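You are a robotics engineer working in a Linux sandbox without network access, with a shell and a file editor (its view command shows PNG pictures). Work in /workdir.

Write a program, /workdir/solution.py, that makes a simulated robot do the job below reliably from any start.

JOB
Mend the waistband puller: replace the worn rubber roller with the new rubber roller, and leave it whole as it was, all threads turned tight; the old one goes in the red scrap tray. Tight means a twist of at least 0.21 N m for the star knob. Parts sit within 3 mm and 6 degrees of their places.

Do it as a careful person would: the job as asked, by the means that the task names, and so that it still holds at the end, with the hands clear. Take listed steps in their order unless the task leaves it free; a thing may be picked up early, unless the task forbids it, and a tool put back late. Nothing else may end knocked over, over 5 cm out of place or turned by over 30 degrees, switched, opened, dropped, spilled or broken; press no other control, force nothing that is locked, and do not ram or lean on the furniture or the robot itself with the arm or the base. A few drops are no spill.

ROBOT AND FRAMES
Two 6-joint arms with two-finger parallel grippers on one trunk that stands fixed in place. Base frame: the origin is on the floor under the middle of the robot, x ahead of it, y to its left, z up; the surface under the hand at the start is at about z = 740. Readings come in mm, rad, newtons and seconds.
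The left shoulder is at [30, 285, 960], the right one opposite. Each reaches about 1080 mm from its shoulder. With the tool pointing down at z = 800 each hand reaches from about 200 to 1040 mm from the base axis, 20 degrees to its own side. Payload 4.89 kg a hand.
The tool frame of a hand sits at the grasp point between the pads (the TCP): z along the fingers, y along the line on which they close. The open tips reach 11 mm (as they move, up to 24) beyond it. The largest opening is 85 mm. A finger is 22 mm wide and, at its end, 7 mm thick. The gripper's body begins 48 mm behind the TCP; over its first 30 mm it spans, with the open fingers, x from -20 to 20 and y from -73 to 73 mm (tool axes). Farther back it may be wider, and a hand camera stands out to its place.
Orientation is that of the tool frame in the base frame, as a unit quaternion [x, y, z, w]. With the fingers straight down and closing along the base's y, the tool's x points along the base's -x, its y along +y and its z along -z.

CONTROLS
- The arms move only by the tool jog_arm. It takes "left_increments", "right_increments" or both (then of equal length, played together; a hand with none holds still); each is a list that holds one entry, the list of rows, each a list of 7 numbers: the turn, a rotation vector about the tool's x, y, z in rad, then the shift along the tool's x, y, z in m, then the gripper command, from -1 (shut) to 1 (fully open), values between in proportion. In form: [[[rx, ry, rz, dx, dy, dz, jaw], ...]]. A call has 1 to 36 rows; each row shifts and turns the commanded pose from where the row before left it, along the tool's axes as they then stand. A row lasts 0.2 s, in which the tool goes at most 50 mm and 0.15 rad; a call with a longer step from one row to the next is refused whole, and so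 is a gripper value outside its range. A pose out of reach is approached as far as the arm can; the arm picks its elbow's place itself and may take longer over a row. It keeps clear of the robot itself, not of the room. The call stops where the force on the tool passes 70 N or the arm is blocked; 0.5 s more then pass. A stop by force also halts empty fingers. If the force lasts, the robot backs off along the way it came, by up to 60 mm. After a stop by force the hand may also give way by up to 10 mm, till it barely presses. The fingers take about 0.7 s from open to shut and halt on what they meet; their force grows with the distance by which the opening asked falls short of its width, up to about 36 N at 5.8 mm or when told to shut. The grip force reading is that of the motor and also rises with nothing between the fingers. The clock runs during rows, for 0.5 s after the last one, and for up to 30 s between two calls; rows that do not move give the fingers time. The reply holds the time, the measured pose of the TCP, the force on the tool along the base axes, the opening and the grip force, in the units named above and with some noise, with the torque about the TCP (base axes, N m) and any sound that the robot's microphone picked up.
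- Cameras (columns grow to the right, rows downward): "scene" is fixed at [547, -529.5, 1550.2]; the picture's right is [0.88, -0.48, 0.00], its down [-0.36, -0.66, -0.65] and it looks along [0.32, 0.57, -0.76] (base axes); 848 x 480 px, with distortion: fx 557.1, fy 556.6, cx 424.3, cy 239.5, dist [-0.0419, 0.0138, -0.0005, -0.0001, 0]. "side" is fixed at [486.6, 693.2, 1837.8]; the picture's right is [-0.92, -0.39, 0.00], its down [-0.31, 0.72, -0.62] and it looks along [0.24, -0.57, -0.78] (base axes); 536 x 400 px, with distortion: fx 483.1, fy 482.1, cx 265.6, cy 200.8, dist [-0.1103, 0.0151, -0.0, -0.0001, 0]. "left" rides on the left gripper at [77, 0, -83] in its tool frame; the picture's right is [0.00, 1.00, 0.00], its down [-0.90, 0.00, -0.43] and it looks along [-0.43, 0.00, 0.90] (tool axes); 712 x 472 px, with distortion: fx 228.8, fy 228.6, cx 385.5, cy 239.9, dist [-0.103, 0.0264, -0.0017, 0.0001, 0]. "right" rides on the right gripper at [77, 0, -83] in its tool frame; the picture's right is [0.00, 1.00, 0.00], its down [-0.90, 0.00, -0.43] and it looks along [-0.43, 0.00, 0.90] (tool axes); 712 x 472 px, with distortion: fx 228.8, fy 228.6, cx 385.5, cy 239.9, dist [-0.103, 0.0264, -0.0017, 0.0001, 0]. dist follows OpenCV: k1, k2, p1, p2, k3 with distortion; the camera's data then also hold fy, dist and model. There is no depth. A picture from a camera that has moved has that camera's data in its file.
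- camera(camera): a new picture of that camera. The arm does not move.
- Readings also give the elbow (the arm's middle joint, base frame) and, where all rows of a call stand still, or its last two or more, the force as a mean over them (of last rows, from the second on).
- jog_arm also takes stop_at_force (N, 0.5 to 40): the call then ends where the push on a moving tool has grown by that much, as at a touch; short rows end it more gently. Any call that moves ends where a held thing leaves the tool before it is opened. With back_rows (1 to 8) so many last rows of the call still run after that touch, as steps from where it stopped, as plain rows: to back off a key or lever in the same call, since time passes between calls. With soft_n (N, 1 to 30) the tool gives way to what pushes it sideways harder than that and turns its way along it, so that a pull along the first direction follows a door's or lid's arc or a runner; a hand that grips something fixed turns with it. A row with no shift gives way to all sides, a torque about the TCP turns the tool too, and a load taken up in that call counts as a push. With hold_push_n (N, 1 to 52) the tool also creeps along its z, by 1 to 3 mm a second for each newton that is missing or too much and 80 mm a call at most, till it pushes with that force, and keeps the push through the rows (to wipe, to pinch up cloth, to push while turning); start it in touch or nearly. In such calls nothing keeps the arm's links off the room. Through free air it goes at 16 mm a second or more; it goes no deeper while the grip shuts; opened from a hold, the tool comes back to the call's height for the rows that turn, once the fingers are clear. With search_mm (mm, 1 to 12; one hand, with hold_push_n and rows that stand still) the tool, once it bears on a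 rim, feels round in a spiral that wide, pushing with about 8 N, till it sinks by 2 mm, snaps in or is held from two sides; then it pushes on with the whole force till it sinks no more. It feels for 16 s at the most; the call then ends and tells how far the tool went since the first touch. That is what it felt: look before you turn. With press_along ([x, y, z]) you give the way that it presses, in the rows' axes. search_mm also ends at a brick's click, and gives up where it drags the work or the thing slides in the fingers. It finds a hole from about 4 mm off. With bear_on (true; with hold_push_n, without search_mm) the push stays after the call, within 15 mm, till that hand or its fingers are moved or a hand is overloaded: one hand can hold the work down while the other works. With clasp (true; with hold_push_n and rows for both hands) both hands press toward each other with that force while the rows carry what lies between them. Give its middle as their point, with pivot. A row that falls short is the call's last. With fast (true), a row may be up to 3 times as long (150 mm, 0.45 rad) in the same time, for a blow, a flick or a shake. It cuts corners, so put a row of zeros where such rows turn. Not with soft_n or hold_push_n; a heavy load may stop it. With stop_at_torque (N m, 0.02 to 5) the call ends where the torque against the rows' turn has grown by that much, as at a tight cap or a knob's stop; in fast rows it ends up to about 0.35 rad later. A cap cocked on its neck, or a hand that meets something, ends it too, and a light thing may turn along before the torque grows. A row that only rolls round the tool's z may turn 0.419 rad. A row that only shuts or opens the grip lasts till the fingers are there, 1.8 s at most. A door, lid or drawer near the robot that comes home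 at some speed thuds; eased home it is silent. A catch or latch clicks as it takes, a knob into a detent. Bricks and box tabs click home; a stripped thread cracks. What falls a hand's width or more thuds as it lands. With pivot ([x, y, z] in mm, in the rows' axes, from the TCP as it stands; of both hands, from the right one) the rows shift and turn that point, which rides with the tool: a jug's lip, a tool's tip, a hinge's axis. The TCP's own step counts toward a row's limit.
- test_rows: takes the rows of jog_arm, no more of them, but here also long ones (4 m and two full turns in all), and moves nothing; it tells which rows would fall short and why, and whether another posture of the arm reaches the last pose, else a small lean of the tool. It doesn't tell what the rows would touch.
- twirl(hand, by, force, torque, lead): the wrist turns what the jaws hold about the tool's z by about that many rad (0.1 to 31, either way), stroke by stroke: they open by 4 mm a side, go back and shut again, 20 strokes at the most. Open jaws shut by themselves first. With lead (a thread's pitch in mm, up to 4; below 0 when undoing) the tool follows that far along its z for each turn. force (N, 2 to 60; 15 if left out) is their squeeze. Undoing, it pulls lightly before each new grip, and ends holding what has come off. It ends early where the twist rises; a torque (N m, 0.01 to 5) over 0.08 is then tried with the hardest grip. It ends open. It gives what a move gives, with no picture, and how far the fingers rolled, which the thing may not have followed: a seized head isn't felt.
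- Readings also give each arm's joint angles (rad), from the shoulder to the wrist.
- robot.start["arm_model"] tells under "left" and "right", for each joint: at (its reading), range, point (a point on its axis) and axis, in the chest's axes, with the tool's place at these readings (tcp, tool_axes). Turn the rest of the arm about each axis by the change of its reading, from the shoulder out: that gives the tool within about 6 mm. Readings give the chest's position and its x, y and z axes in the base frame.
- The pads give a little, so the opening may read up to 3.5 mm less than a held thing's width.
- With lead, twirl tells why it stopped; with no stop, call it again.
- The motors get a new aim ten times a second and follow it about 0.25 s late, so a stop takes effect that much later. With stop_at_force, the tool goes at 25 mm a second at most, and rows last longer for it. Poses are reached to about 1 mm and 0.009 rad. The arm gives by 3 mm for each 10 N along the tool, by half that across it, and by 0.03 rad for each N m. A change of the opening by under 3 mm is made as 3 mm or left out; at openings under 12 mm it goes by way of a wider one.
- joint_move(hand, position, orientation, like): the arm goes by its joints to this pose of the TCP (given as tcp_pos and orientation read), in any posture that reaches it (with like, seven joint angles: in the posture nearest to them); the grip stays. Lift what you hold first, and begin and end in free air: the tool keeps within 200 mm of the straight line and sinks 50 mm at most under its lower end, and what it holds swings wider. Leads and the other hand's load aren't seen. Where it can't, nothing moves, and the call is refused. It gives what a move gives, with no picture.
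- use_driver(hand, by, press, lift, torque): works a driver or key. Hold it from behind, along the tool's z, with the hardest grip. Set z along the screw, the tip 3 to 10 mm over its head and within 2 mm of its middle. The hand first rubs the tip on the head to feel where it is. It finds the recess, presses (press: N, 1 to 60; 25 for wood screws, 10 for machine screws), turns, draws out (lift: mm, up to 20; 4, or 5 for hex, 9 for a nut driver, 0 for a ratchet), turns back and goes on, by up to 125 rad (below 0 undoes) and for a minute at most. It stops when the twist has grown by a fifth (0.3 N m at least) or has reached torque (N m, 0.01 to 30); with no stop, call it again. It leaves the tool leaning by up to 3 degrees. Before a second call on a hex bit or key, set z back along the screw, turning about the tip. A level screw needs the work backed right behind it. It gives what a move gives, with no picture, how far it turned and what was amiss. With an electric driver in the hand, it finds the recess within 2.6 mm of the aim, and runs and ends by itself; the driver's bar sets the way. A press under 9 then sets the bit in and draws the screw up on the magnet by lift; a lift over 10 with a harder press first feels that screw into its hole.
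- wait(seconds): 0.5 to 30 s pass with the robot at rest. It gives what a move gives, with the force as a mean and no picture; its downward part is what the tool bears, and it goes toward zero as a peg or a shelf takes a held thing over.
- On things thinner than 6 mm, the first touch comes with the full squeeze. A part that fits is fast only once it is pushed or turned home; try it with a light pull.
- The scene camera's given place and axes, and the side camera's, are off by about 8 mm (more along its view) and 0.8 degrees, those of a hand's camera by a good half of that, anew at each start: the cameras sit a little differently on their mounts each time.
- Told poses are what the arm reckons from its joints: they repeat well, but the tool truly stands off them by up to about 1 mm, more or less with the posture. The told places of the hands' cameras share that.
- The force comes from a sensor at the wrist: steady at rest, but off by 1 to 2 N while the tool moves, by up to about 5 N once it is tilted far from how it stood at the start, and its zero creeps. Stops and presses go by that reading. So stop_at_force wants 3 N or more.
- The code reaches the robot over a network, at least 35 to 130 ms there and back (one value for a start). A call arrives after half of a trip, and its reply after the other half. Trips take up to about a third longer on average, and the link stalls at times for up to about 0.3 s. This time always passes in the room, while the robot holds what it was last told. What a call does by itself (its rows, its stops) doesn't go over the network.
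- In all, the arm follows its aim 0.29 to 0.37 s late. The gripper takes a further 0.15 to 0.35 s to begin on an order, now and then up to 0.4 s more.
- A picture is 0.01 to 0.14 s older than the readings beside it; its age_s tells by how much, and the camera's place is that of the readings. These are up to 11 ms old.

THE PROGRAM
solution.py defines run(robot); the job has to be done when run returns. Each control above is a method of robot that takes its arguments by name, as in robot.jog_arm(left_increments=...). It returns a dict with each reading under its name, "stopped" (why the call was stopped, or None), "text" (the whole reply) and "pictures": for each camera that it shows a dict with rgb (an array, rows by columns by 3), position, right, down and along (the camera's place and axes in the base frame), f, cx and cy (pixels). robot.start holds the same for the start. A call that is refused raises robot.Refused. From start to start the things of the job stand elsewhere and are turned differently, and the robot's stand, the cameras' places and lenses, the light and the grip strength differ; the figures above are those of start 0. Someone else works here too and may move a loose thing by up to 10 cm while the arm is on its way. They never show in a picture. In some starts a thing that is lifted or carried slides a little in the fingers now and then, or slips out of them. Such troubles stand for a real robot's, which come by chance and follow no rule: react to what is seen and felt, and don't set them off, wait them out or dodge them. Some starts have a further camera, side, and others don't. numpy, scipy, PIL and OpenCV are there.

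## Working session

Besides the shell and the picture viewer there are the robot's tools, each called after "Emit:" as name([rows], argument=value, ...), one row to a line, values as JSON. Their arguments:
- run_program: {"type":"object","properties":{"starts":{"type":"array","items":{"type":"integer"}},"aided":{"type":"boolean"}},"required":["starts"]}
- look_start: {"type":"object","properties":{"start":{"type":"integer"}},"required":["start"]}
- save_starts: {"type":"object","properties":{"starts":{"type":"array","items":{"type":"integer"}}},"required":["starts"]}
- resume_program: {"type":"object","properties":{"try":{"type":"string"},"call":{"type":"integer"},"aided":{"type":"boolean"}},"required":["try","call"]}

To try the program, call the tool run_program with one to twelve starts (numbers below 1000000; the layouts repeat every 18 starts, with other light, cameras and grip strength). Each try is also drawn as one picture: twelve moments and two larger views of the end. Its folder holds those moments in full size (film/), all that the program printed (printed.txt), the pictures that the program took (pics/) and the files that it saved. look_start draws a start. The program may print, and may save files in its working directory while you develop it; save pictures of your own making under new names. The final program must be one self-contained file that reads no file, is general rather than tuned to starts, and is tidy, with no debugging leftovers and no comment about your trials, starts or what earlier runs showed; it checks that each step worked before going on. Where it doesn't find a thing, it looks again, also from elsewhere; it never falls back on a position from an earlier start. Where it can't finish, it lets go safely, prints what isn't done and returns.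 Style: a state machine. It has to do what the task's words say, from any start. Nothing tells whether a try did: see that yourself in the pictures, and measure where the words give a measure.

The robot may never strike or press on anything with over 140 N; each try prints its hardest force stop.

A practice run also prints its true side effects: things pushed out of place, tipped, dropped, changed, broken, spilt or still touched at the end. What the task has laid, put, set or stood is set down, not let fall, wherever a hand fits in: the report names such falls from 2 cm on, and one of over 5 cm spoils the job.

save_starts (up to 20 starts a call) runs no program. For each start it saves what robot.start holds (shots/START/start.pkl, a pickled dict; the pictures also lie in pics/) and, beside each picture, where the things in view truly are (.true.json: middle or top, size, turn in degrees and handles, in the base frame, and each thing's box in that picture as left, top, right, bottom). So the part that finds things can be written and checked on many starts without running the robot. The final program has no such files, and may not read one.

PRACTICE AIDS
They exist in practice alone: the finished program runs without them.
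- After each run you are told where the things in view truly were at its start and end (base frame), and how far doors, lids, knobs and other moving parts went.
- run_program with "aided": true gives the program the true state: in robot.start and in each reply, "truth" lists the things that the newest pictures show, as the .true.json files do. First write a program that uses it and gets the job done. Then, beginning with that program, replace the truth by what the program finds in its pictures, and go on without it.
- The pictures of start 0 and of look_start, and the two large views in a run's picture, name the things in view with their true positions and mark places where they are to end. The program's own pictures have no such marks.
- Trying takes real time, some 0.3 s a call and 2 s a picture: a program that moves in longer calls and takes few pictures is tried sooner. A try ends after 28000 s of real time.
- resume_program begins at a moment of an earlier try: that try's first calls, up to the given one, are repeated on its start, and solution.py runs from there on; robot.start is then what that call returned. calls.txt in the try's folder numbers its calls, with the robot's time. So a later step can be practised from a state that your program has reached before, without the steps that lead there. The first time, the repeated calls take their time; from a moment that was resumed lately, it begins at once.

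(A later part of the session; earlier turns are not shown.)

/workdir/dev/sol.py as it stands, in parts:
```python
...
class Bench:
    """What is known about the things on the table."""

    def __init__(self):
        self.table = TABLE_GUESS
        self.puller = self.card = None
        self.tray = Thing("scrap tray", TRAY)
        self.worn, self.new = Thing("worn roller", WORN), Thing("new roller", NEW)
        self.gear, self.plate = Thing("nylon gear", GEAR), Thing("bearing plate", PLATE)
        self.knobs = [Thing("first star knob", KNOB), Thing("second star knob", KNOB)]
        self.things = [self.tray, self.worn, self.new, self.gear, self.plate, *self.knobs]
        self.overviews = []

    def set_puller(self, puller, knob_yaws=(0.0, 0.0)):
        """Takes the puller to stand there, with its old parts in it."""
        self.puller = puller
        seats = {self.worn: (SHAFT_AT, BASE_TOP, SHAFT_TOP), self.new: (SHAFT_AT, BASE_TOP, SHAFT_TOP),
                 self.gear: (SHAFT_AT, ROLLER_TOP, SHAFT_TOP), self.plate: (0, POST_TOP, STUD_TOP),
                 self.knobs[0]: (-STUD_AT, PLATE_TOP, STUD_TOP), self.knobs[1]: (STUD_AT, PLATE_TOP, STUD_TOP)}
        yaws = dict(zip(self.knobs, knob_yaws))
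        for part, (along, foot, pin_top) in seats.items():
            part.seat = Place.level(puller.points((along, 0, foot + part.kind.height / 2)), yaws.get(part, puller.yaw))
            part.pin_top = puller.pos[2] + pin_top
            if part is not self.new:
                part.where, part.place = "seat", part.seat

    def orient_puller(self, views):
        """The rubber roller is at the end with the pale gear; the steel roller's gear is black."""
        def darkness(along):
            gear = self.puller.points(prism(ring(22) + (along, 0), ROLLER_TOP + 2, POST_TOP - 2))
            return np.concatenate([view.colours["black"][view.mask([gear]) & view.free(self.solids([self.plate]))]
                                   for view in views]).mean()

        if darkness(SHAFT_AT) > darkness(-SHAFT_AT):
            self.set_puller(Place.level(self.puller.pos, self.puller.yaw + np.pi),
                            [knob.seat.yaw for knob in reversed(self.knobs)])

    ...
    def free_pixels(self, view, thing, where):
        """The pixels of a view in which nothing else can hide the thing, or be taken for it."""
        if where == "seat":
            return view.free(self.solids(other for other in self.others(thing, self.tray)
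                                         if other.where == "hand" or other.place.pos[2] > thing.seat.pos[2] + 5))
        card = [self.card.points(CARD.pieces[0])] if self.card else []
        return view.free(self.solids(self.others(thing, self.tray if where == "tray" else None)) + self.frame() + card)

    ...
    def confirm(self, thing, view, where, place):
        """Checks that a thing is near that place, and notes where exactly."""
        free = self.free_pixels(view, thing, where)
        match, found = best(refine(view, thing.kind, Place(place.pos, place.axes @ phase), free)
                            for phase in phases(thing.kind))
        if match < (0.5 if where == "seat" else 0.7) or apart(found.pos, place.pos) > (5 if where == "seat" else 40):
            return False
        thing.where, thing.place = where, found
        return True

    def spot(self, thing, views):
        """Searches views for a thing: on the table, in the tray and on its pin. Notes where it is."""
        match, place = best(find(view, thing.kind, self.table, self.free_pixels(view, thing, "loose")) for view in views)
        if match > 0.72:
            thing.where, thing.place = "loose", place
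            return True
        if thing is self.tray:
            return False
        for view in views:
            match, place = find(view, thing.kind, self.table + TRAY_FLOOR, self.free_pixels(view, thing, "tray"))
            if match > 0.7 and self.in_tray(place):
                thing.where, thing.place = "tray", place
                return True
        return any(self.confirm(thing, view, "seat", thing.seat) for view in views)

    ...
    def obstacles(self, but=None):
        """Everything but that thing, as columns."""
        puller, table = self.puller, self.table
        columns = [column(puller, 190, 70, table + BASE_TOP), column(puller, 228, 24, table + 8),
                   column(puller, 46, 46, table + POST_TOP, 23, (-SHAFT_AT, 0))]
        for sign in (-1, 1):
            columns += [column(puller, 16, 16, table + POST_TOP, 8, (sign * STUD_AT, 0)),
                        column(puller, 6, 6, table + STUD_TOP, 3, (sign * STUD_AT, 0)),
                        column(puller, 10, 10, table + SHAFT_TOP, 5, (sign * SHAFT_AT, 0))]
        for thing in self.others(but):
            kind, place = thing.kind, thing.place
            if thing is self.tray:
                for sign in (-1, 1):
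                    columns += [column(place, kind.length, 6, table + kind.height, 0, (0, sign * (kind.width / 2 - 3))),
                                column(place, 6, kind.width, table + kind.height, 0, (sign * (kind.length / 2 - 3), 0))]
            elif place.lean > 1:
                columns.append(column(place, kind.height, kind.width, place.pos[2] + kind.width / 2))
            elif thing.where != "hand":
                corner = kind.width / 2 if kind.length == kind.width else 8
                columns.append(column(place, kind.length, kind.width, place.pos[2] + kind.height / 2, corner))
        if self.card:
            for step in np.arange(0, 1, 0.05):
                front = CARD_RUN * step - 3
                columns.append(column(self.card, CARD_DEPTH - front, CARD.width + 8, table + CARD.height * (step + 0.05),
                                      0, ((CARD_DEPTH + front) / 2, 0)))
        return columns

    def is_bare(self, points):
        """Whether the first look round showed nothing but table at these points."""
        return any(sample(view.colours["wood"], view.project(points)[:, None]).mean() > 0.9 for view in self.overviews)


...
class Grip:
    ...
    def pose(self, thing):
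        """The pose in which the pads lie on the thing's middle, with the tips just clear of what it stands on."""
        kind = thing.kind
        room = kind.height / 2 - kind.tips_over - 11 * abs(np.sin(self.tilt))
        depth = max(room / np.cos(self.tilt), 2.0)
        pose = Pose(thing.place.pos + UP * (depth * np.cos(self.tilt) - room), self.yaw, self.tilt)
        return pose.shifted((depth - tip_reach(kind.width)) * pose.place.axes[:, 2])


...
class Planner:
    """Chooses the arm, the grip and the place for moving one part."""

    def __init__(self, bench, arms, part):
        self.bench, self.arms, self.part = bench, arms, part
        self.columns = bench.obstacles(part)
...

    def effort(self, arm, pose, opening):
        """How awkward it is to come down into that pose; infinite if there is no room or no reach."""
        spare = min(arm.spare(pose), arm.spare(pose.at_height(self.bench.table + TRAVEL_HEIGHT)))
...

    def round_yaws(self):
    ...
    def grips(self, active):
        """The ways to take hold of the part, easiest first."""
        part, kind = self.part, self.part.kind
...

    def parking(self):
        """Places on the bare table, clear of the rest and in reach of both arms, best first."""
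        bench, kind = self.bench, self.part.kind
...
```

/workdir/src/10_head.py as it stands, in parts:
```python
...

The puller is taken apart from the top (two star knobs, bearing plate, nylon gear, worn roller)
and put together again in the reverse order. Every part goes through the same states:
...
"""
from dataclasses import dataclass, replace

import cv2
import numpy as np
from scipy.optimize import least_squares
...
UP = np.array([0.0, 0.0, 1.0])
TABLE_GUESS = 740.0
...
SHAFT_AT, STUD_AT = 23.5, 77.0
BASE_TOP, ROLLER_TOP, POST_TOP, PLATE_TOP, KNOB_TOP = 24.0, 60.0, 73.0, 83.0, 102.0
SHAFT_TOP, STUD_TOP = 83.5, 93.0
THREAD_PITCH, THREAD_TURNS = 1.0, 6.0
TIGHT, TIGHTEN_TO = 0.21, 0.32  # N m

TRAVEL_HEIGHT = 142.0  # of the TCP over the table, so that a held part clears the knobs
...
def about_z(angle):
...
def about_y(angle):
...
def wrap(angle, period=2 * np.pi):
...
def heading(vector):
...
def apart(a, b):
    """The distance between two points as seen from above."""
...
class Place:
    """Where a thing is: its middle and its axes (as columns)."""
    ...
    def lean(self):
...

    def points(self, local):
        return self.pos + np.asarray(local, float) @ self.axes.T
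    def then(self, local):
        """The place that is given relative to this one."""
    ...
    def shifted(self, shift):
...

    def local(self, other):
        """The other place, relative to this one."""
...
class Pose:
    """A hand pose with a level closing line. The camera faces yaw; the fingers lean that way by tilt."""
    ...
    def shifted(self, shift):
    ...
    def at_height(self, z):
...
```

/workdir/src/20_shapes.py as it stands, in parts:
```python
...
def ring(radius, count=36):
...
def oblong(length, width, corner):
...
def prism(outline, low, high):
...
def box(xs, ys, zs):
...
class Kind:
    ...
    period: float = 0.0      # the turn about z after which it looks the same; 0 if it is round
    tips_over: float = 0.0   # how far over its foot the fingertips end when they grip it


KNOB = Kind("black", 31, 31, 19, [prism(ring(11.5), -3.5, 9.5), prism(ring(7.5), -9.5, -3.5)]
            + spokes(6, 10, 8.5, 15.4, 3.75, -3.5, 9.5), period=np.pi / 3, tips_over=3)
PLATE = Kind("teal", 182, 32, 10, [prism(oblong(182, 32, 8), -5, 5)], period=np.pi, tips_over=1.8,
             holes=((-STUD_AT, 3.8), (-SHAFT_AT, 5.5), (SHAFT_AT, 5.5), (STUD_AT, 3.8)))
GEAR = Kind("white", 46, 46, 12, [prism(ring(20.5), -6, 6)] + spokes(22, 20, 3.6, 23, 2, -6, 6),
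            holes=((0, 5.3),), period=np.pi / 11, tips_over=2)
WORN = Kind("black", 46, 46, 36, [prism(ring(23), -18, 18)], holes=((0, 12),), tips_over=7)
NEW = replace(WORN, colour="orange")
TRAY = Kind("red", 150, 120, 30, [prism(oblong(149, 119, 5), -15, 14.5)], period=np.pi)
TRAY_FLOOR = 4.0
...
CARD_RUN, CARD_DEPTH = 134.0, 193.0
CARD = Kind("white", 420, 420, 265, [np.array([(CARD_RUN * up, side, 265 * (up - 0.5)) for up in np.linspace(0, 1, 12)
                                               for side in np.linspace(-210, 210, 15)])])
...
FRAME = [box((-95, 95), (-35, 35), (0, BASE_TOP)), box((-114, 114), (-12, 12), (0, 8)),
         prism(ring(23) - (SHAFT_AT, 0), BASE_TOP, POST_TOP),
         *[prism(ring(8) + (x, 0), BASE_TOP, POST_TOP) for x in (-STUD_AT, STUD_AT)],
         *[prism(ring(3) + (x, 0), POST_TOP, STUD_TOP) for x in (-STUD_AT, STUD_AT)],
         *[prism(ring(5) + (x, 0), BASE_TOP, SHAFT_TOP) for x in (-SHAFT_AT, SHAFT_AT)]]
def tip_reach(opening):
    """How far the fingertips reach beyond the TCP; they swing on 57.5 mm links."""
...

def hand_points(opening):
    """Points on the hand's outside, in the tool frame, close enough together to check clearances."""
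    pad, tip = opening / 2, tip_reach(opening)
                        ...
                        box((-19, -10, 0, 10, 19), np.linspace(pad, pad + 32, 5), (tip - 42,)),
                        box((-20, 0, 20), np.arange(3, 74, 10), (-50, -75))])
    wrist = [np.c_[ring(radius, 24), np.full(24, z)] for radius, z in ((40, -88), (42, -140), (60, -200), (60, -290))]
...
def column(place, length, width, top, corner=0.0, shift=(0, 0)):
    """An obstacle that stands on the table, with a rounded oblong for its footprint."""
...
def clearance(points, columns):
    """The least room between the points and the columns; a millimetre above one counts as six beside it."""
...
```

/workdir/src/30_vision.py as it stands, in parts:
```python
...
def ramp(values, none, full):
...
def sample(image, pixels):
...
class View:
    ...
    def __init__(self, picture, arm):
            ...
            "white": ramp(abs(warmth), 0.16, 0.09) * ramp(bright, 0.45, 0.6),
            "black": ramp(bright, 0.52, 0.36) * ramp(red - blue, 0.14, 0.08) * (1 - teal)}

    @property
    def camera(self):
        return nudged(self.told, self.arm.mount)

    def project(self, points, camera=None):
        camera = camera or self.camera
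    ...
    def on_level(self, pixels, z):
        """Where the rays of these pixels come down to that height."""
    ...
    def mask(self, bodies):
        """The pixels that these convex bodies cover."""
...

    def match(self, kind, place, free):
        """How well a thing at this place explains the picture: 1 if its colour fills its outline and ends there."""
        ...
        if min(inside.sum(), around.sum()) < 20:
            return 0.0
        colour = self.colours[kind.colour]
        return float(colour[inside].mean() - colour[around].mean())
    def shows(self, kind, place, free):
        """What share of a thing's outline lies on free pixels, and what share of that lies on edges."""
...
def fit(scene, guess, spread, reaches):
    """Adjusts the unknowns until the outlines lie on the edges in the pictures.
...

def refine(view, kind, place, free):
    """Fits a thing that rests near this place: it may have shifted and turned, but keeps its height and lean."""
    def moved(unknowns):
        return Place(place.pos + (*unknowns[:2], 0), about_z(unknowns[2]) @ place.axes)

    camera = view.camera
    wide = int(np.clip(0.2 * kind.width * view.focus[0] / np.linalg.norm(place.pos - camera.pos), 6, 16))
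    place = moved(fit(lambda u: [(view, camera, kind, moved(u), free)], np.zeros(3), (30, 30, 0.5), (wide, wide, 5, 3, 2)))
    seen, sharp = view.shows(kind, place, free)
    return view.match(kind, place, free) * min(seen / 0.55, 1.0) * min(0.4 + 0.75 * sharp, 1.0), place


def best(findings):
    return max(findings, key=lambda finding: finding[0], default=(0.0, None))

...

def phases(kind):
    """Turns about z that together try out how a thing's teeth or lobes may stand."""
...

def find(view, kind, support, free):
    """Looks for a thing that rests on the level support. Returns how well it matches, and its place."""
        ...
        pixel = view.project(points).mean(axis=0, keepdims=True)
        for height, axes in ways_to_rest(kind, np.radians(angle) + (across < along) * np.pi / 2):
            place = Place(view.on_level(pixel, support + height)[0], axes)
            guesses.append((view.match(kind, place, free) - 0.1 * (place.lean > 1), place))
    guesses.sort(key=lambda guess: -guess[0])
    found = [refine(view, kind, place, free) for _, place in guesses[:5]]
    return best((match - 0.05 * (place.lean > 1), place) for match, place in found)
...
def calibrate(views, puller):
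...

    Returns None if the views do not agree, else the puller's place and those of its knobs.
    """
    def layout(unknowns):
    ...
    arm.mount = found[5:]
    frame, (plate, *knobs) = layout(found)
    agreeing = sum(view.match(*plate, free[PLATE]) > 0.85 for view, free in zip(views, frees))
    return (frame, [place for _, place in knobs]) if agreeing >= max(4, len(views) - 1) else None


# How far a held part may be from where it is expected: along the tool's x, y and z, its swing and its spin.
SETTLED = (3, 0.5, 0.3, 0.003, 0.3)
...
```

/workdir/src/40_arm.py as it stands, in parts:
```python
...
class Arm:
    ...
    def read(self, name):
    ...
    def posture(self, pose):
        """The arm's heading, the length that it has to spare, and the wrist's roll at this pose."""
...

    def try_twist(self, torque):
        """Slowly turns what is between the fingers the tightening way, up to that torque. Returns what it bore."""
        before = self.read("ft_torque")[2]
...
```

Emit:
run_program(starts=[1,7,13], aided=true)

```text
start 1: the program ran to its end; ended at 309 s after 159 calls; force stops 0; side effects: none; picture: runs/015_start1/film.png
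truly, at the start (base frame, mm): new rubber roller middle [919.0, -241.0, 758.0], turned -71.0 degrees; nylon gear middle [870.0, -123.0, 806.0], turned -90.0 degrees; bearing plate middle [870.0, -100.0, 818.0], turned -90.0 degrees; star knob middle [870.0, -23.0, 832.0], turned -90.0 degrees; star knob middle [870.0, -177.0, 832.0], turned -90.0 degrees; worn rubber roller middle [870.0, -123.0, 782.0], turned -90.0 degrees; red scrap tray top [844.0, 148.0, 744.0], turned -112.0 degrees
truly, at the end (base frame, mm): new rubber roller middle [919.0, -241.0, 758.0], turned -71.0 degrees; nylon gear middle [870.0, -123.0, 806.0], turned -90.0 degrees; bearing plate middle [870.0, -100.0, 818.0], turned -90.0 degrees; star knob middle [870.0, -23.0, 832.0], turned -133.0 degrees; star knob middle [870.0, -177.0, 832.0], turned -90.0 degrees; worn rubber roller middle [870.0, -123.0, 782.0], turned -90.0 degrees; red scrap tray top [844.0, 148.0, 744.0], turned -112.0 degrees; red scrap tray middle [844.0, 148.0, 755.0], turned -112.0 degrees; puller leaflet middle [1137.0, -118.0, 873.0], turned -106.0 degrees
start yaw -90.0 0.1
0.1:0.02 0.6:-0.01 0.6:0.09 0.9:0.19 1.1:-0.05 1.5:0.17 1.5:-0.08 1.8:0.02 1.8:-0.01 2.3:-0.04 2.3:-0.06 2.7:0.06 2.8:0.07 3.1:0.19 3.1:0.17 3.6:-0.01 3.6:-0.05 3.9:0.18 4.4:0.00 4.4:0.13 4.7:0.14 4.7:0.19 5.2:0.13 5.2:0.16 5.5:0.21 -94.0
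(3.002, '') 77.0
(2.339, 'the twist at the wrist rose to the torque asked for') -109.0
(np.float64(0.0), np.float64(0.01))
0.0:0.00 0.2:0.22 0.4:0.17 0.5:0.23 0.8:0.13 0.9:0.23 1.2:0.19 1.3:0.23 1.5:0.16 1.8:0.17 2.0:0.17 2.3:0.20 2.4:0.16 2.7:0.16 2.8:0.19 3.1:0.20 3.6:0.36 -111.0
(np.float64(0.0), np.float64(0.01))
0.2:0.15 0.7:0.32 1.2:0.34 1.7:0.29 2.2:0.27 2.7:0.29 3.3:0.36 3.9:0.29 4.4:0.29 5.0:0.40 5.6:0.32 6.2:0.34 6.7:0.43 7.5:0.26 7.9:0.32 8.3:0.32 8.9:0.35 9.5:0.39 10.1:0.43 10.7:0.44 11.2:0.38 11.7:0.35 12.3:0.38 12.9:0.42 13.7:0.45 -121.0
0.9:0.44 2.1:0.45 3.2:0.39 4.8:0.45 5.7:0.34 6.7:0.40 8.1:0.31 9.2:0.41 10.4:0.29 11.4:0.31 12.6:0.38 13.7:0.27 15.1:0.36 16.1:0.34 17.4:0.29 18.4:0.21 19.6:0.22 20.9:0.19 22.0:0.23 23.4:0.16 24.6:0.17 25.6:0.16 26.8:0.22 27.9:0.28 29.1:0.24 30.1:0.29 31.2:0.29 32.2:0.42 33.2:0.41 34.3:0.55 35.4:0.49 36.8:0.37 37.7:0.57 38.9:0.38 39.9:0.37 41.4:0.42 42.6:0.25 43.6:0.50 44.8:0.40 46.0:0.41 -133.0

start 7: the program ran to its end; ended at 354 s after 182 calls; force stops 0; side effects: none; picture: runs/015_start7/film.png
truly, at the start (base frame, mm): new rubber roller middle [766.0, -241.0, 758.0], turned 70.0 degrees; nylon gear middle [870.0, -23.0, 806.0], turned -90.0 degrees; bearing plate middle [870.0, 0.0, 818.0], turned -90.0 degrees; star knob middle [870.0, 77.0, 832.0], turned -90.0 degrees; star knob middle [870.0, -77.0, 832.0], turned -90.0 degrees; worn rubber roller middle [870.0, -23.0, 782.0], turned -90.0 degrees; red scrap tray top [819.0, 234.0, 744.0], turned -61.0 degrees; red scrap tray middle [819.0, 234.0, 755.0], turned -61.0 degrees
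truly, at the end (base frame, mm): new rubber roller middle [766.0, -241.0, 758.0], turned 70.0 degrees; nylon gear middle [870.0, -23.0, 806.0], turned -90.0 degrees; bearing plate middle [870.0, 0.0, 818.0], turned -90.0 degrees; star knob middle [870.0, 77.0, 832.0], turned -135.0 degrees; star knob middle [870.0, -77.0, 832.0], turned -90.0 degrees; worn rubber roller middle [870.0, -23.0, 782.0], turned -90.0 degrees; red scrap tray top [819.0, 234.0, 744.0], turned -61.0 degrees; red scrap tray middle [819.0, 234.0, 755.0], turned -61.0 degrees; puller leaflet middle [1178.0, 81.0, 873.0], turned -82.0 degrees
start yaw -90.0 -0.1
0.5:-0.02 0.6:-0.03 0.9:-0.02 0.9:0.00 1.4:0.10 1.4:0.09 1.7:-0.01 1.8:0.03 2.2:0.17 2.3:0.01 2.7:0.19 2.9:0.10 3.1:0.05 3.4:0.01 3.5:0.02 3.8:0.14 3.8:0.15 4.3:0.12 4.5:0.03 4.6:0.01 5.0:0.03 5.1:-0.03 5.3:0.04 5.7:0.05 5.8:0.09 -95.0
(3.002, '') 76.0
(2.601, 'the twist at the wrist rose to the torque asked for') -110.0
(np.float64(0.0), np.float64(-0.04))
0.1:-0.02 0.2:0.10 0.3:0.12 0.6:0.15 0.8:0.15 1.1:0.16 1.3:0.06 1.5:0.17 1.7:0.16 1.9:0.18 2.2:0.16 2.4:0.14 2.7:0.16 2.8:0.17 3.1:0.20 3.2:0.14 3.4:0.19 3.7:0.19 3.9:0.18 4.1:0.17 4.3:0.16 4.5:0.19 4.6:0.18 4.9:0.23 5.4:0.28 -113.0
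(np.float64(-0.01), np.float64(0.06))
0.2:0.22 0.6:0.33 1.2:0.32 1.6:0.28 2.2:0.32 2.8:0.31 3.4:0.38 3.8:0.28 4.5:0.33 5.1:0.30 5.7:0.37 6.2:0.31 6.8:0.38 7.4:0.28 7.8:0.29 8.5:0.39 9.0:0.29 9.5:0.35 10.1:0.36 10.7:0.35 11.3:0.33 11.9:0.33 12.4:0.30 13.0:0.32 13.6:0.44 -122.0
1.0:0.38 2.5:0.38 3.5:0.46 4.5:0.49 5.6:0.30 6.8:0.45 8.0:0.38 9.2:0.28 10.4:0.34 11.6:0.28 12.7:0.27 14.0:0.20 15.2:0.18 16.5:0.19 17.7:0.22 18.6:0.18 19.9:0.09 21.2:0.13 22.4:0.13 23.6:0.05 24.7:0.09 25.6:0.04 27.0:0.14 27.8:0.24 29.0:0.17 30.0:0.32 31.1:0.33 32.0:0.42 33.3:0.53 34.3:0.33 35.6:0.52 36.6:0.61 37.9:0.61 38.8:0.50 40.2:0.35 41.3:0.49 42.6:0.39 43.6:0.28 45.0:0.45 45.9:0.43 -135.0

start 13: the program ran to its end; ended at 331 s after 174 calls; force stops 0; side effects: none; picture: runs/015_start13/film.png
truly, at the start (base frame, mm): new rubber roller middle [711.0, -286.0, 758.0], turned 159.0 degrees; nylon gear middle [870.0, -123.0, 806.0], turned -90.0 degrees; bearing plate middle [870.0, -100.0, 818.0], turned -90.0 degrees; star knob middle [870.0, -23.0, 832.0], turned -90.0 degrees; star knob middle [870.0, -177.0, 832.0], turned -90.0 degrees; worn rubber roller middle [870.0, -123.0, 782.0], turned -90.0 degrees; red scrap tray top [841.0, 207.0, 744.0], turned -85.0 degrees; red scrap tray middle [841.0, 207.0, 755.0], turned -85.0 degrees
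truly, at the end (base frame, mm): new rubber roller middle [711.0, -286.0, 758.0], turned 159.0 degrees; nylon gear middle [870.0, -123.0, 806.0], turned -90.0 degrees; bearing plate middle [870.0, -100.0, 818.0], turned -90.0 degrees; star knob middle [870.0, -23.0, 832.0], turned -135.0 degrees; star knob middle [870.0, -177.0, 832.0], turned -90.0 degrees; worn rubber roller middle [870.0, -123.0, 782.0], turned -90.0 degrees; red scrap tray top [841.0, 207.0, 744.0], turned -85.0 degrees; puller leaflet middle [1038.0, -145.0, 873.0], turned -93.0 degrees; red scrap tray middle [841.0, 207.0, 755.0], turned -85.0 degrees
start yaw -90.0 0.09
0.0:0.09 0.0:-0.12 0.5:-0.07 0.6:0.11 0.9:-0.03 0.9:0.08 1.4:0.17 1.4:-0.01 1.8:0.04 1.8:0.07 2.2:-0.03 2.2:-0.03 2.8:0.16 3.1:-0.04 3.1:0.18 3.6:0.18 3.6:0.21 3.9:0.19 3.9:0.20 4.4:0.22 4.5:-0.06 4.7:-0.06 5.1:0.09 5.3:0.03 5.5:0.11 -94.0
(3.002, '') 77.0
(2.304, 'the twist at the wrist rose to the torque asked for') -108.0
(np.float64(-0.01), np.float64(-0.07))
-0.0:0.03 0.2:0.14 0.4:0.13 0.6:0.12 0.8:0.15 1.1:0.15 1.2:0.13 1.3:0.19 1.5:0.20 1.9:0.16 2.0:0.15 2.3:0.14 2.4:0.19 2.7:0.14 3.0:0.16 3.1:0.15 3.4:0.22 3.7:0.22 3.8:0.17 4.1:0.15 4.2:0.15 4.5:0.13 5.0:0.25 5.1:0.15 5.3:0.22 -112.0
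(np.float64(-0.01), np.float64(0.02))
0.2:0.19 0.6:0.35 1.1:0.32 1.7:0.29 2.2:0.29 2.7:0.33 3.3:0.30 3.8:0.31 4.4:0.37 4.9:0.33 5.5:0.42 6.0:0.34 6.5:0.34 7.1:0.47 7.7:0.31 8.3:0.43 8.8:0.34 9.3:0.37 10.1:0.40 10.6:0.37 11.1:0.40 11.7:0.40 12.3:0.34 12.9:0.36 13.4:0.40 -122.0
1.1:0.43 2.4:0.42 3.5:0.33 4.5:0.45 5.9:0.38 7.0:0.36 8.0:0.32 9.5:0.34 10.5:0.25 11.6:0.30 12.8:0.29 14.0:0.21 15.1:0.25 16.1:0.26 17.5:0.25 18.7:0.22 19.7:0.17 21.0:0.18 22.2:0.18 23.5:0.14 24.8:0.16 25.7:0.10 26.9:0.21 28.0:0.22 29.1:0.27 30.2:0.36 31.3:0.26 32.3:0.28 33.5:0.33 34.5:0.53 35.6:0.34 37.0:0.47 37.9:0.31 39.0:0.43 40.5:0.35 41.4:0.47 42.5:0.37 43.6:0.32 44.9:0.32 46.0:0.30 -135.0
```

```bash
cd /workdir && cp -r src /workdir/dev/src_014 && python3 - <<'E'
def sub(f,a,b):
    s=open(f).read(); assert s.count(a)==1,(f,a,s.count(a)); open(f,'w').write(s.replace(a,b))
def between(f,a,b,new):
    s=open(f).read(); i=s.index(a); j=s.index(b,i) if b else len(s); open(f,'w').write(s[:i]+new+s[j:])
H,S,V,A='src/10_head.py','src/20_shapes.py','src/30_vision.py','src/40_arm.py'
sub(H,'''TIGHT, TIGHTEN_TO = 0.21, 0.32  # N m
''','''TIGHTEN_TO = 0.32  # N m, half as much again as counts as tight
''')
sub(H,'''    def local(self, other):''','''    def spun_like(self, other, period):
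        """The same place, turned about its own z by whole periods so as to be most like the other."""
        if not period:
            return self
        spin = heading(other.axes[:, 0] @ self.axes)
        return Place(self.pos, self.axes @ about_z(spin - wrap(spin, period)))

    def local(self, other):''')
sub(S,'''    tips_over: float = 0.0   # how far over its foot the fingertips end when they grip it
''','''    tips_over: float = 0.0   # how far over its foot the fingertips end when they grip it

    @property
    def corners(self):
        return np.vstack(self.pieces)
''')
sub(S,'''                        box((-20, 0, 20), np.arange(3, 74, 10), (-50, -75))])''','''                        box((-20, -7, 7, 20), np.arange(3, 74, 10), (-48,)),
                        box((-20, 20), np.arange(3, 74, 10), (-62, -76))])''')
sub(V,'''            "black": ramp(bright, 0.52, 0.36) * ramp(red - blue, 0.14, 0.08) * (1 - teal)}''',
'''            "black": (1 - teal) * np.maximum(ramp(bright, 0.52, 0.36) * ramp(red - blue, 0.14, 0.08),
                                             ramp(bright, 0.7, 0.58) * ramp(red - blue, 0.04, 0.01))}''')
between(V,'def refine(','def best(','''def refine(view, kind, place, free):
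    """Fits a thing that rests near this place: it may have shifted and turned, but keeps its height and lean."""
    def moved(unknowns):
        return Place(place.pos + (*unknowns[:2], 0), about_z(unknowns[2]) @ place.axes)

    camera = view.camera
    wide = int(np.clip(0.2 * kind.width * view.focus[0] / np.linalg.norm(place.pos - camera.pos), 6, 16))
    found = moved(fit(lambda unknowns: [(view, camera, kind, moved(unknowns), free)],
                      np.zeros(3), (30, 30, 0.5), (wide, wide, 5, 3, 2)))
    seen, sharp = view.shows(kind, found, free)
    return view.match(kind, found, free) * min(seen / 0.55, 1.0) * min(0.4 + 0.75 * sharp, 1.0), found


''')
between(V,'def phases(','def find(','''def phases(kind, place):
    """The place, and turns of it that together try out how a thing's teeth or lobes may stand."""
    thirds = (0, 1, -1) if 0 < kind.period < np.pi else (0,)
    return [Place(place.pos, place.axes @ about_z(kind.period * k / 3)) for k in thirds]


def ways_to_rest(kind, yaw):
    """The ways in which a thing may lie on a level support, as places over the origin."""
    upright = Place.level(UP * kind.height / 2, 0)
    if kind.length > kind.width:
        return [Place.level(upright.pos, yaw + k * np.pi / 4) for k in range(4)]
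    lying = [Place(UP * kind.width / 2, about_z(k * np.pi / 6) @ about_y(np.pi / 2)) for k in range(12)]
    if kind is KNOB:
        return phases(kind, upright) + phases(kind, Place(upright.pos, about_y(np.pi))) + lying
    return phases(kind, upright) + (lying[:6] if kind.height > kind.width / 2 else [])


''')
between(V,'''        for height, axes in ways_to_rest''','''    guesses.sort(key=lambda guess: -guess[0])
    found''','''        for rest in ways_to_rest(kind, np.radians(angle) + (across < along) * np.pi / 2):
            place = Place(view.on_level(pixel, support + rest.pos[2])[0], rest.axes)
            guesses.append((view.match(kind, place, free) - 0.1 * (place.lean > 1), place))
''')
between(V,'# How far a held part may be',None,'''# How far a held part may be from where it is expected: forward, sideways and down, its swing and its spin.
SETTLED = (3, 0.5, 0.3, 0.003, 0.3)
SUNK = (0.3, 0.2, 5, 0.003, 0.3)
ASKEW = (5, 0.5, 4, 0.1, 0.3)


def fit_hold(view, kind, hold, spread, sinks=(0,)):
    """Fits a held part, starting from the likeliest of the depths by which it may have sunk between the pads.

    Returns the share of its outline that lies on edges, and its place in the tool frame.
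    """
    def moved(start, unknowns):
        return Place(start.pos + unknowns[:3] @ ways, about_y(unknowns[3]) @ start.axes @ about_z(unknowns[4]))

    def fitted(start):
        found = moved(start, fit(lambda unknowns: [(view, camera, kind, view.tool.then(moved(start, unknowns)), free)],
                                 np.zeros(5), spread, (12, 8, 5, 3, 2)))
        return view.shows(kind, view.tool.then(found), free)[1], found.spun_like(hold, kind.period)

    camera, free, down = view.camera, view.free(margin=3), -view.tool.axes[2]
    ways = np.array([np.cross((0, 1, 0), down), (0, 1, 0), down])
    starts = [start.shifted(down * sink) for sink in sinks for start in phases(kind, hold)]
    starts.sort(key=lambda start: -view.match(kind, view.tool.then(start), free))
    return best(map(fitted, starts[:3]))


''')
between(A,'''
    def try_twist''',None,'''

''')
E
cat > src/50_bench.py <<'E'
# ---------------------------------------------------------------------------- what is on the table

@dataclass(eq=False)
class Thing:
    name: str
    kind: Kind
    where: str = "lost"    # "seat", "table", "tray", "hand" or "lost"
    place: Place = None    # where it was last known to be
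    seat: Place = None     # its place in the puller
    pin_top: float = 0.0   # the height of the top of the pin that it goes onto
    gauge: Arm = None      # the arm that has felt out its seat
    fitted: bool = False   # it is back in its seat, and that is checked


class Bench:
    """What is known about the things on the table."""

    def __init__(self):
        self.table = TABLE_GUESS
        self.puller = self.card = None
        self.tray = Thing("scrap tray", TRAY)
        self.worn, self.new = Thing("worn roller", WORN), Thing("new roller", NEW)
        self.gear, self.plate = Thing("nylon gear", GEAR), Thing("bearing plate", PLATE)
        self.knobs = [Thing("first star knob", KNOB), Thing("second star knob", KNOB)]
        self.things = [self.tray, self.worn, self.new, self.gear, self.plate, *self.knobs]
        self.overviews = []  # views of the whole table, from the first look round
        self.blocked = []    # places where setting down met with something

    def set_puller(self, puller):
        """Takes the puller to stand there, with its old parts in it."""
        self.puller = puller
        seats = {self.worn: (SHAFT_AT, BASE_TOP, SHAFT_TOP), self.new: (SHAFT_AT, BASE_TOP, SHAFT_TOP),
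                 self.gear: (SHAFT_AT, ROLLER_TOP, SHAFT_TOP), self.plate: (0, POST_TOP, STUD_TOP),
                 self.knobs[0]: (-STUD_AT, PLATE_TOP, STUD_TOP), self.knobs[1]: (STUD_AT, PLATE_TOP, STUD_TOP)}
        for part, (along, foot, pin_top) in seats.items():
            part.seat = puller.then(Place.level((along, 0, foot + part.kind.height / 2), 0))
            part.pin_top = puller.pos[2] + pin_top
            if part is not self.new:
                part.where, part.place = "seat", part.seat

    def orient_puller(self, views):
        """The rubber roller is at the end with the pale gear; the steel roller's gear is black."""
        def paleness(along):
            gear = self.puller.points(prism(ring(22) + (along, 0), ROLLER_TOP + 2, POST_TOP - 2))
            return np.vstack([view.rgb[view.mask([gear]) & view.free(self.solids([self.plate]))]
                              for view in views]).mean()

        if paleness(SHAFT_AT) < paleness(-SHAFT_AT):
            self.set_puller(Place.level(self.puller.pos, self.puller.yaw + np.pi))

    def refit_card(self, views):
        def moved(unknowns):
            return Place.level((*unknowns[:2], self.table + CARD.height / 2), unknowns[2])

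        def scene(unknowns):
            return [(view, view.camera, CARD, moved(unknowns), free) for view, free in zip(views, frees)]

        frees = [view.free(self.solids(self.others()) + self.frame()) for view in views]
        self.card = moved(fit(scene, (*self.card.pos[:2], self.card.yaw), (20, 20, 0.1), (16, 12, 8, 5, 3)))

    def others(self, *but):
        return [thing for thing in self.things if thing.where != "lost" and thing not in but]

    def frame(self):
        return [self.puller.points(piece) for piece in FRAME]

    @staticmethod
    def solids(things):
        return [thing.place.points(thing.kind.corners) for thing in things]

    def free_pixels(self, view, thing, where):
        """The pixels of a view in which nothing else can hide the thing, or be taken for it."""
        bodies = self.solids(self.others(thing, self.tray if where == "tray" else None)) + self.frame()
        if where == "seat":
            foot = thing.seat.pos[2] - thing.kind.height / 2
            return view.free(body for body in bodies if body[:, 2].max() > foot + 12)
        return view.free(bodies + ([self.card.points(CARD.corners)] if self.card else []))

    def in_tray(self, place):
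        if self.tray.where == "lost":
            return False
        x, y, _ = np.abs(self.tray.place.local(place).pos)
        return x < TRAY.length / 2 - 12 and y < TRAY.width / 2 - 12

    @staticmethod
    def note(thing, where, place):
        """Notes where a thing is. Of turns that look the same, it takes the one nearest to the last."""
        thing.where, thing.place = where, place.spun_like(thing.place or place, thing.kind.period)

    def confirm(self, thing, view, where, place):
        """Checks that a thing is near that place, and notes where exactly."""
        free = self.free_pixels(view, thing, where)
        match, found = best(refine(view, thing.kind, start, free) for start in phases(thing.kind, place))
        least, leeway = (0.45, 6) if where == "seat" else (0.7, 40)
        if match < least or apart(found.pos, place.pos) > leeway:
            return False
        self.note(thing, where, found)
        return True

    def spot(self, thing, views):
        """Searches views for a thing: on the table, in the tray and on its pin. Notes where it is."""
        for where, support in (("table", self.table), ("tray", self.table + TRAY_FLOOR)):
            match, place = best(find(view, thing.kind, support, self.free_pixels(view, thing, where)) for view in views)
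            if match > 0.7 and (thing is self.tray or self.in_tray(place) == (where == "tray")):
                self.note(thing, where, place)
                return True
            if thing is self.tray:
                return False
        return any(self.confirm(thing, view, "seat", thing.seat) for view in views)

    def notice(self, view, but):
        """Follows up loose things that are no longer where this view should show them. Tells whether there were any."""
        gone = []
        for thing in self.others(but):
            if thing.where == "table":
                free = self.free_pixels(view, thing, "table")
                in_sight = view.shows(thing.kind, thing.place, free)[0] > 0.8
                if in_sight and view.match(thing.kind, thing.place, free, unseen=1.0) < 0.35:
                    gone.append(thing)
        for thing in gone:
            thing.where = "lost"
            self.spot(thing, [view])
        return bool(gone)

    def obstacles(self, but=None):
        """Everything but that thing, as columns."""
        puller, table = self.puller, self.table
        columns = [column(puller, 190, 70, table + BASE_TOP), column(puller, 228, 24, table + 8),
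                   column(puller, 46, 46, table + POST_TOP, 23, (-SHAFT_AT, 0))]
        for sign in (-1, 1):
            columns += [column(puller, 16, 16, table + STUD_TOP, 8, (sign * STUD_AT, 0)),
                        column(puller, 16, 16, table + SHAFT_TOP, 8, (sign * SHAFT_AT, 0))]
        for thing in self.others(but):
            kind, place = thing.kind, thing.place
            top = place.points(kind.corners)[:, 2].max()
            if thing is self.tray:
                for sign in (-1, 1):
                    columns += [column(place, kind.length, 8, top, 0, (0, sign * (kind.width / 2 - 4))),
                                column(place, 8, kind.width, top, 0, (sign * (kind.length / 2 - 4), 0))]
            elif place.is_lying:
                columns.append(column(place, kind.height, kind.width, top))
            elif thing.where != "hand":
                columns.append(column(place, kind.length, kind.width, top, 8 if kind is PLATE else kind.width / 2))
        if self.card:
            for step in np.arange(0, 1, 0.05):
                front, top = CARD_RUN * step - 3, table + CARD.height * (step + 0.05)
                columns.append(column(self.card, CARD_DEPTH - front, CARD.width + 8, top,
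                                      shift=((CARD_DEPTH + front) / 2, 0)))
        return columns

    def is_bare(self, points):
        """Whether the first look round showed nothing but table at these points."""
        return any(sample(view.colours["wood"], view.project(points)[:, None]).mean() > 0.9 for view in self.overviews)


# ---------------------------------------------------------------------------------------- planning

TILTS = (0, 0.14, -0.14, 0.26, -0.26, 0.38, -0.38, 0.52, -0.52, 0.66, -0.66, 0.78, -0.78, -0.9)


@dataclass(frozen=True)
class Grip:
    arm: Arm
    yaw: float
    tilt: float
    opening: float

    def pose(self, thing):
        """The pose in which the pads lie on the thing's middle, with the tips just clear of what it stands on."""
        kind = thing.kind
        tall = kind.width if thing.place.is_lying else kind.height
        room = tall / 2 - kind.tips_over - 11 * abs(np.sin(self.tilt))
        depth = max(room / np.cos(self.tilt), 2.0)
        pose = Pose(thing.place.pos + UP * (depth * np.cos(self.tilt) - room), self.yaw, self.tilt)
        return pose.shifted((depth - tip_reach(kind.width)) * pose.place.axes[:, 2])


def right_way_up(kind, hold):
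    """Where a held part's two faces are alike, the one nearer the wrist counts as its top."""
    return hold if kind is KNOB or hold.axes[2, 2] < 0 else Place(hold.pos, hold.axes @ about_y(np.pi))


class Planner:
    """Chooses the arm, the grip and the place for moving one part."""

    def __init__(self, bench, arms, part):
        self.bench, self.arms, self.part, self.kind = bench, arms, part, part.kind
        self.columns = bench.obstacles(part)
        self.round_yaws = bench.puller.yaw + np.arange(24) * np.pi / 12

    def effort(self, arm, pose, opening):
        """How awkward it is to come down into that pose; infinite if there is no room or no reach."""
        spare = min(arm.spare(pose), arm.spare(pose.at_height(self.bench.table + TRAVEL_HEIGHT)))
        if spare < 4 or abs(pose.tilt) > 1.05:
            return np.inf
        points = pose.place.points(np.vstack([hand_points(opening), hand_points(self.kind.width)]))
        room = clearance(points, self.columns)
        if room < 3 or points[:, 2].min() < self.bench.table + 0.5:
            return np.inf
        return (6 * abs(pose.tilt) + 1.5 * max(1 - room / 12, 0) + 0.6 * max(1 - spare / 25, 0)
                + 0.2 * abs(arm.posture(pose)[2]))

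    def grips(self, active):
        """The ways to take hold of the part, easiest first."""
        part, kind, seated = self.part, self.kind, self.part.where == "seat"
        yaws = part.place.yaw + np.array([0, np.pi]) if kind is PLATE or part.place.is_lying else self.round_yaws
        tilts = TILTS[:1] if seated and kind is KNOB else TILTS[:7] if seated or kind.height < 15 else TILTS
        options = []
        for arm, yaw, tilt, (margin, penalty) in product(self.arms, yaws, tilts, ((18, 0.0), (9, 0.8))):
            grip = Grip(arm, yaw, tilt, kind.width + margin)
            effort = self.effort(arm, grip.pose(part), grip.opening)
            options.append((effort + penalty + 0.3 * (arm is not active), grip))
        return sorted((option for option in options if option[0] < np.inf), key=lambda option: option[0])

    @cached_property
    def parking(self):
        """Places on the bare table, clear of the rest and in reach of both arms, best first."""
        bench, kind = self.bench, self.kind
        rim = np.vstack([prism(oblong(kind.length, kind.width, kind.width / 2), 0, 0),
                         box(np.linspace(-0.4, 0.4, 9) * kind.length, (-kind.width / 2, kind.width / 2), (0,))])
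        yaws = (bench.puller.yaw, bench.puller.yaw + np.pi / 2) if kind is PLATE else (0.0,)
        places = []
        for x, y, yaw in product(range(560, 860, 20), range(-220, 221, 20), yaws):
            place = Place.level((x, y, bench.table), yaw)
            if (min(arm.spare(Pose(place.pos + UP * TRAVEL_HEIGHT)) for arm in self.arms) < 25 or bench.in_tray(place)
                    or any(apart(place.pos, point) < 60 for point in bench.blocked)):
                continue
            room = clearance(place.points(rim), self.columns)
            if room > 25 and bench.is_bare(place.points(1.2 * rim)):
                twist = abs(wrap(yaw - self.part.place.yaw, np.pi)) if kind is PLATE else 0.0
                way = apart(place.pos, self.part.place.pos)
                places.append((way / 100 + 0.08 * max(55 - room, 0) + 0.5 * twist, place))
        return sorted(places, key=lambda option: option[0])[:6]

    def targets(self, goal):
        """The places for the part's foot that would do for that goal, each with its drawback."""
        if goal == "seat":
            thread = THREAD_TURNS * THREAD_PITCH if self.kind is KNOB else 0.0
            return [(0.0, self.part.seat.shifted(UP * (thread - self.kind.height / 2)))]
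        if goal == "tray":
            floor = self.bench.tray.place.shifted(UP * (TRAY_FLOOR - TRAY.height / 2))
            return [(np.hypot(x, y) / 25, Place(floor.points((x, y, 0)), floor.axes))
                    for x in (-24, 0, 24) for y in (-10, 0, 10)]
        return self.parking

    def is_keyed(self, goal):
        """Whether it matters how the part is turned at that goal."""
        return self.kind is PLATE or (self.kind is GEAR and goal == "seat")

    def put(self, arm, hold, opening, goal):
        """The easiest way to bring the held part to its goal: the effort, and the hand's pose there.

        The part is to stand level. Where the wrist cannot bring that about, it may be laid on its side.
        """
        level = np.arctan2(-hold.axes[0, 2], -hold.axes[2, 2])
        if goal == "seat":
            other_arm = self.part.gauge not in (arm, None)
            tilts = [(1.5 * other_arm + 20 * max(abs(level) - 0.15, 0), level)] if abs(level) < 0.4 else []
        else:
            tilts = [(0.0, level), (12.0, wrap(level + np.pi / 2)), (12.0, wrap(level - np.pi / 2))]
        options = [(np.inf, None)]
        for (penalty, tilt), (drawback, foot) in product(tilts, self.targets(goal)):
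            hand = Pose(np.zeros(3), 0.0, tilt).place
            part = hand.then(hold)
            lowest = part.points(self.kind.corners)[:, 2].min()
            if goal != "seat":
                lowest = min(lowest, hand.points(hand_points(self.kind.width))[:, 2].min() - 1)
            if self.is_keyed(goal):
                yaws = foot.yaw - part.yaw + np.arange(0, 6.2, self.kind.period)
            else:
                yaws = self.round_yaws[::2]
            for yaw in yaws:
                pose = Pose(foot.pos - about_z(yaw) @ (*part.pos[:2], lowest), yaw, tilt)
                turned = 6.0 * (goal == "seat" and self.is_keyed(goal) and yaw != yaws[0])
                options.append((self.effort(arm, pose, opening) + penalty + drawback + turned, pose))
        return min(options, key=lambda option: option[0])

    def grip_for(self, goal, active):
        """The grip that makes the whole move easiest, if there is one."""
        chosen, least, known = None, np.inf, {}
        for effort, grip in self.grips(active):
            if effort >= least:
                break
            like = grip if self.is_keyed(goal) or self.part.place.is_lying else replace(grip, yaw=0.0)
            if like not in known:
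                hold = right_way_up(self.kind, grip.pose(self.part).place.local(self.part.place))
                known[like] = self.put(grip.arm, hold, grip.opening, goal)[0]
            if effort + known[like] < least:
                chosen, least = grip, effort + known[like]
        return chosen


E
python3 - <<'E'
def sub(f,a,b):
    s=open(f).read(); assert s.count(a)==1,(f,a,s.count(a)); open(f,'w').write(s.replace(a,b))
H,S,V='src/10_head.py','src/20_shapes.py','src/30_vision.py'
sub(H,'''from dataclasses import dataclass, replace
''','''from dataclasses import dataclass, replace
from functools import cache, cached_property
from itertools import product
''')
sub(H,'''    def points(self, local):''','''    @property
    def is_lying(self):
        return abs(self.axes[2, 2]) < 0.5

    def points(self, local):''')
sub(S,'def hand_points(','@cache\ndef hand_points(')
sub(S,'''    @property
    def corners''','''    @cached_property
    def corners''')
sub(V,'def match(self, kind, place, free):','def match(self, kind, place, free, unseen=0.0):')
sub(V,'''< 20:
            return 0.0''','''< 20:
            return unseen''')
sub(V,"Returns None if the views do not agree, else the puller's place and those of its knobs.","Returns the puller's place, or None if the views do not agree.")
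sub(V,'''    frame, (plate, *knobs) = layout(found)''','''    frame, (plate, *_) = layout(found)''')
sub(V,'''    return (frame, [place for _, place in knobs]) if agreeing''','''    return frame if agreeing''')
E
```

```text
(no output)
```

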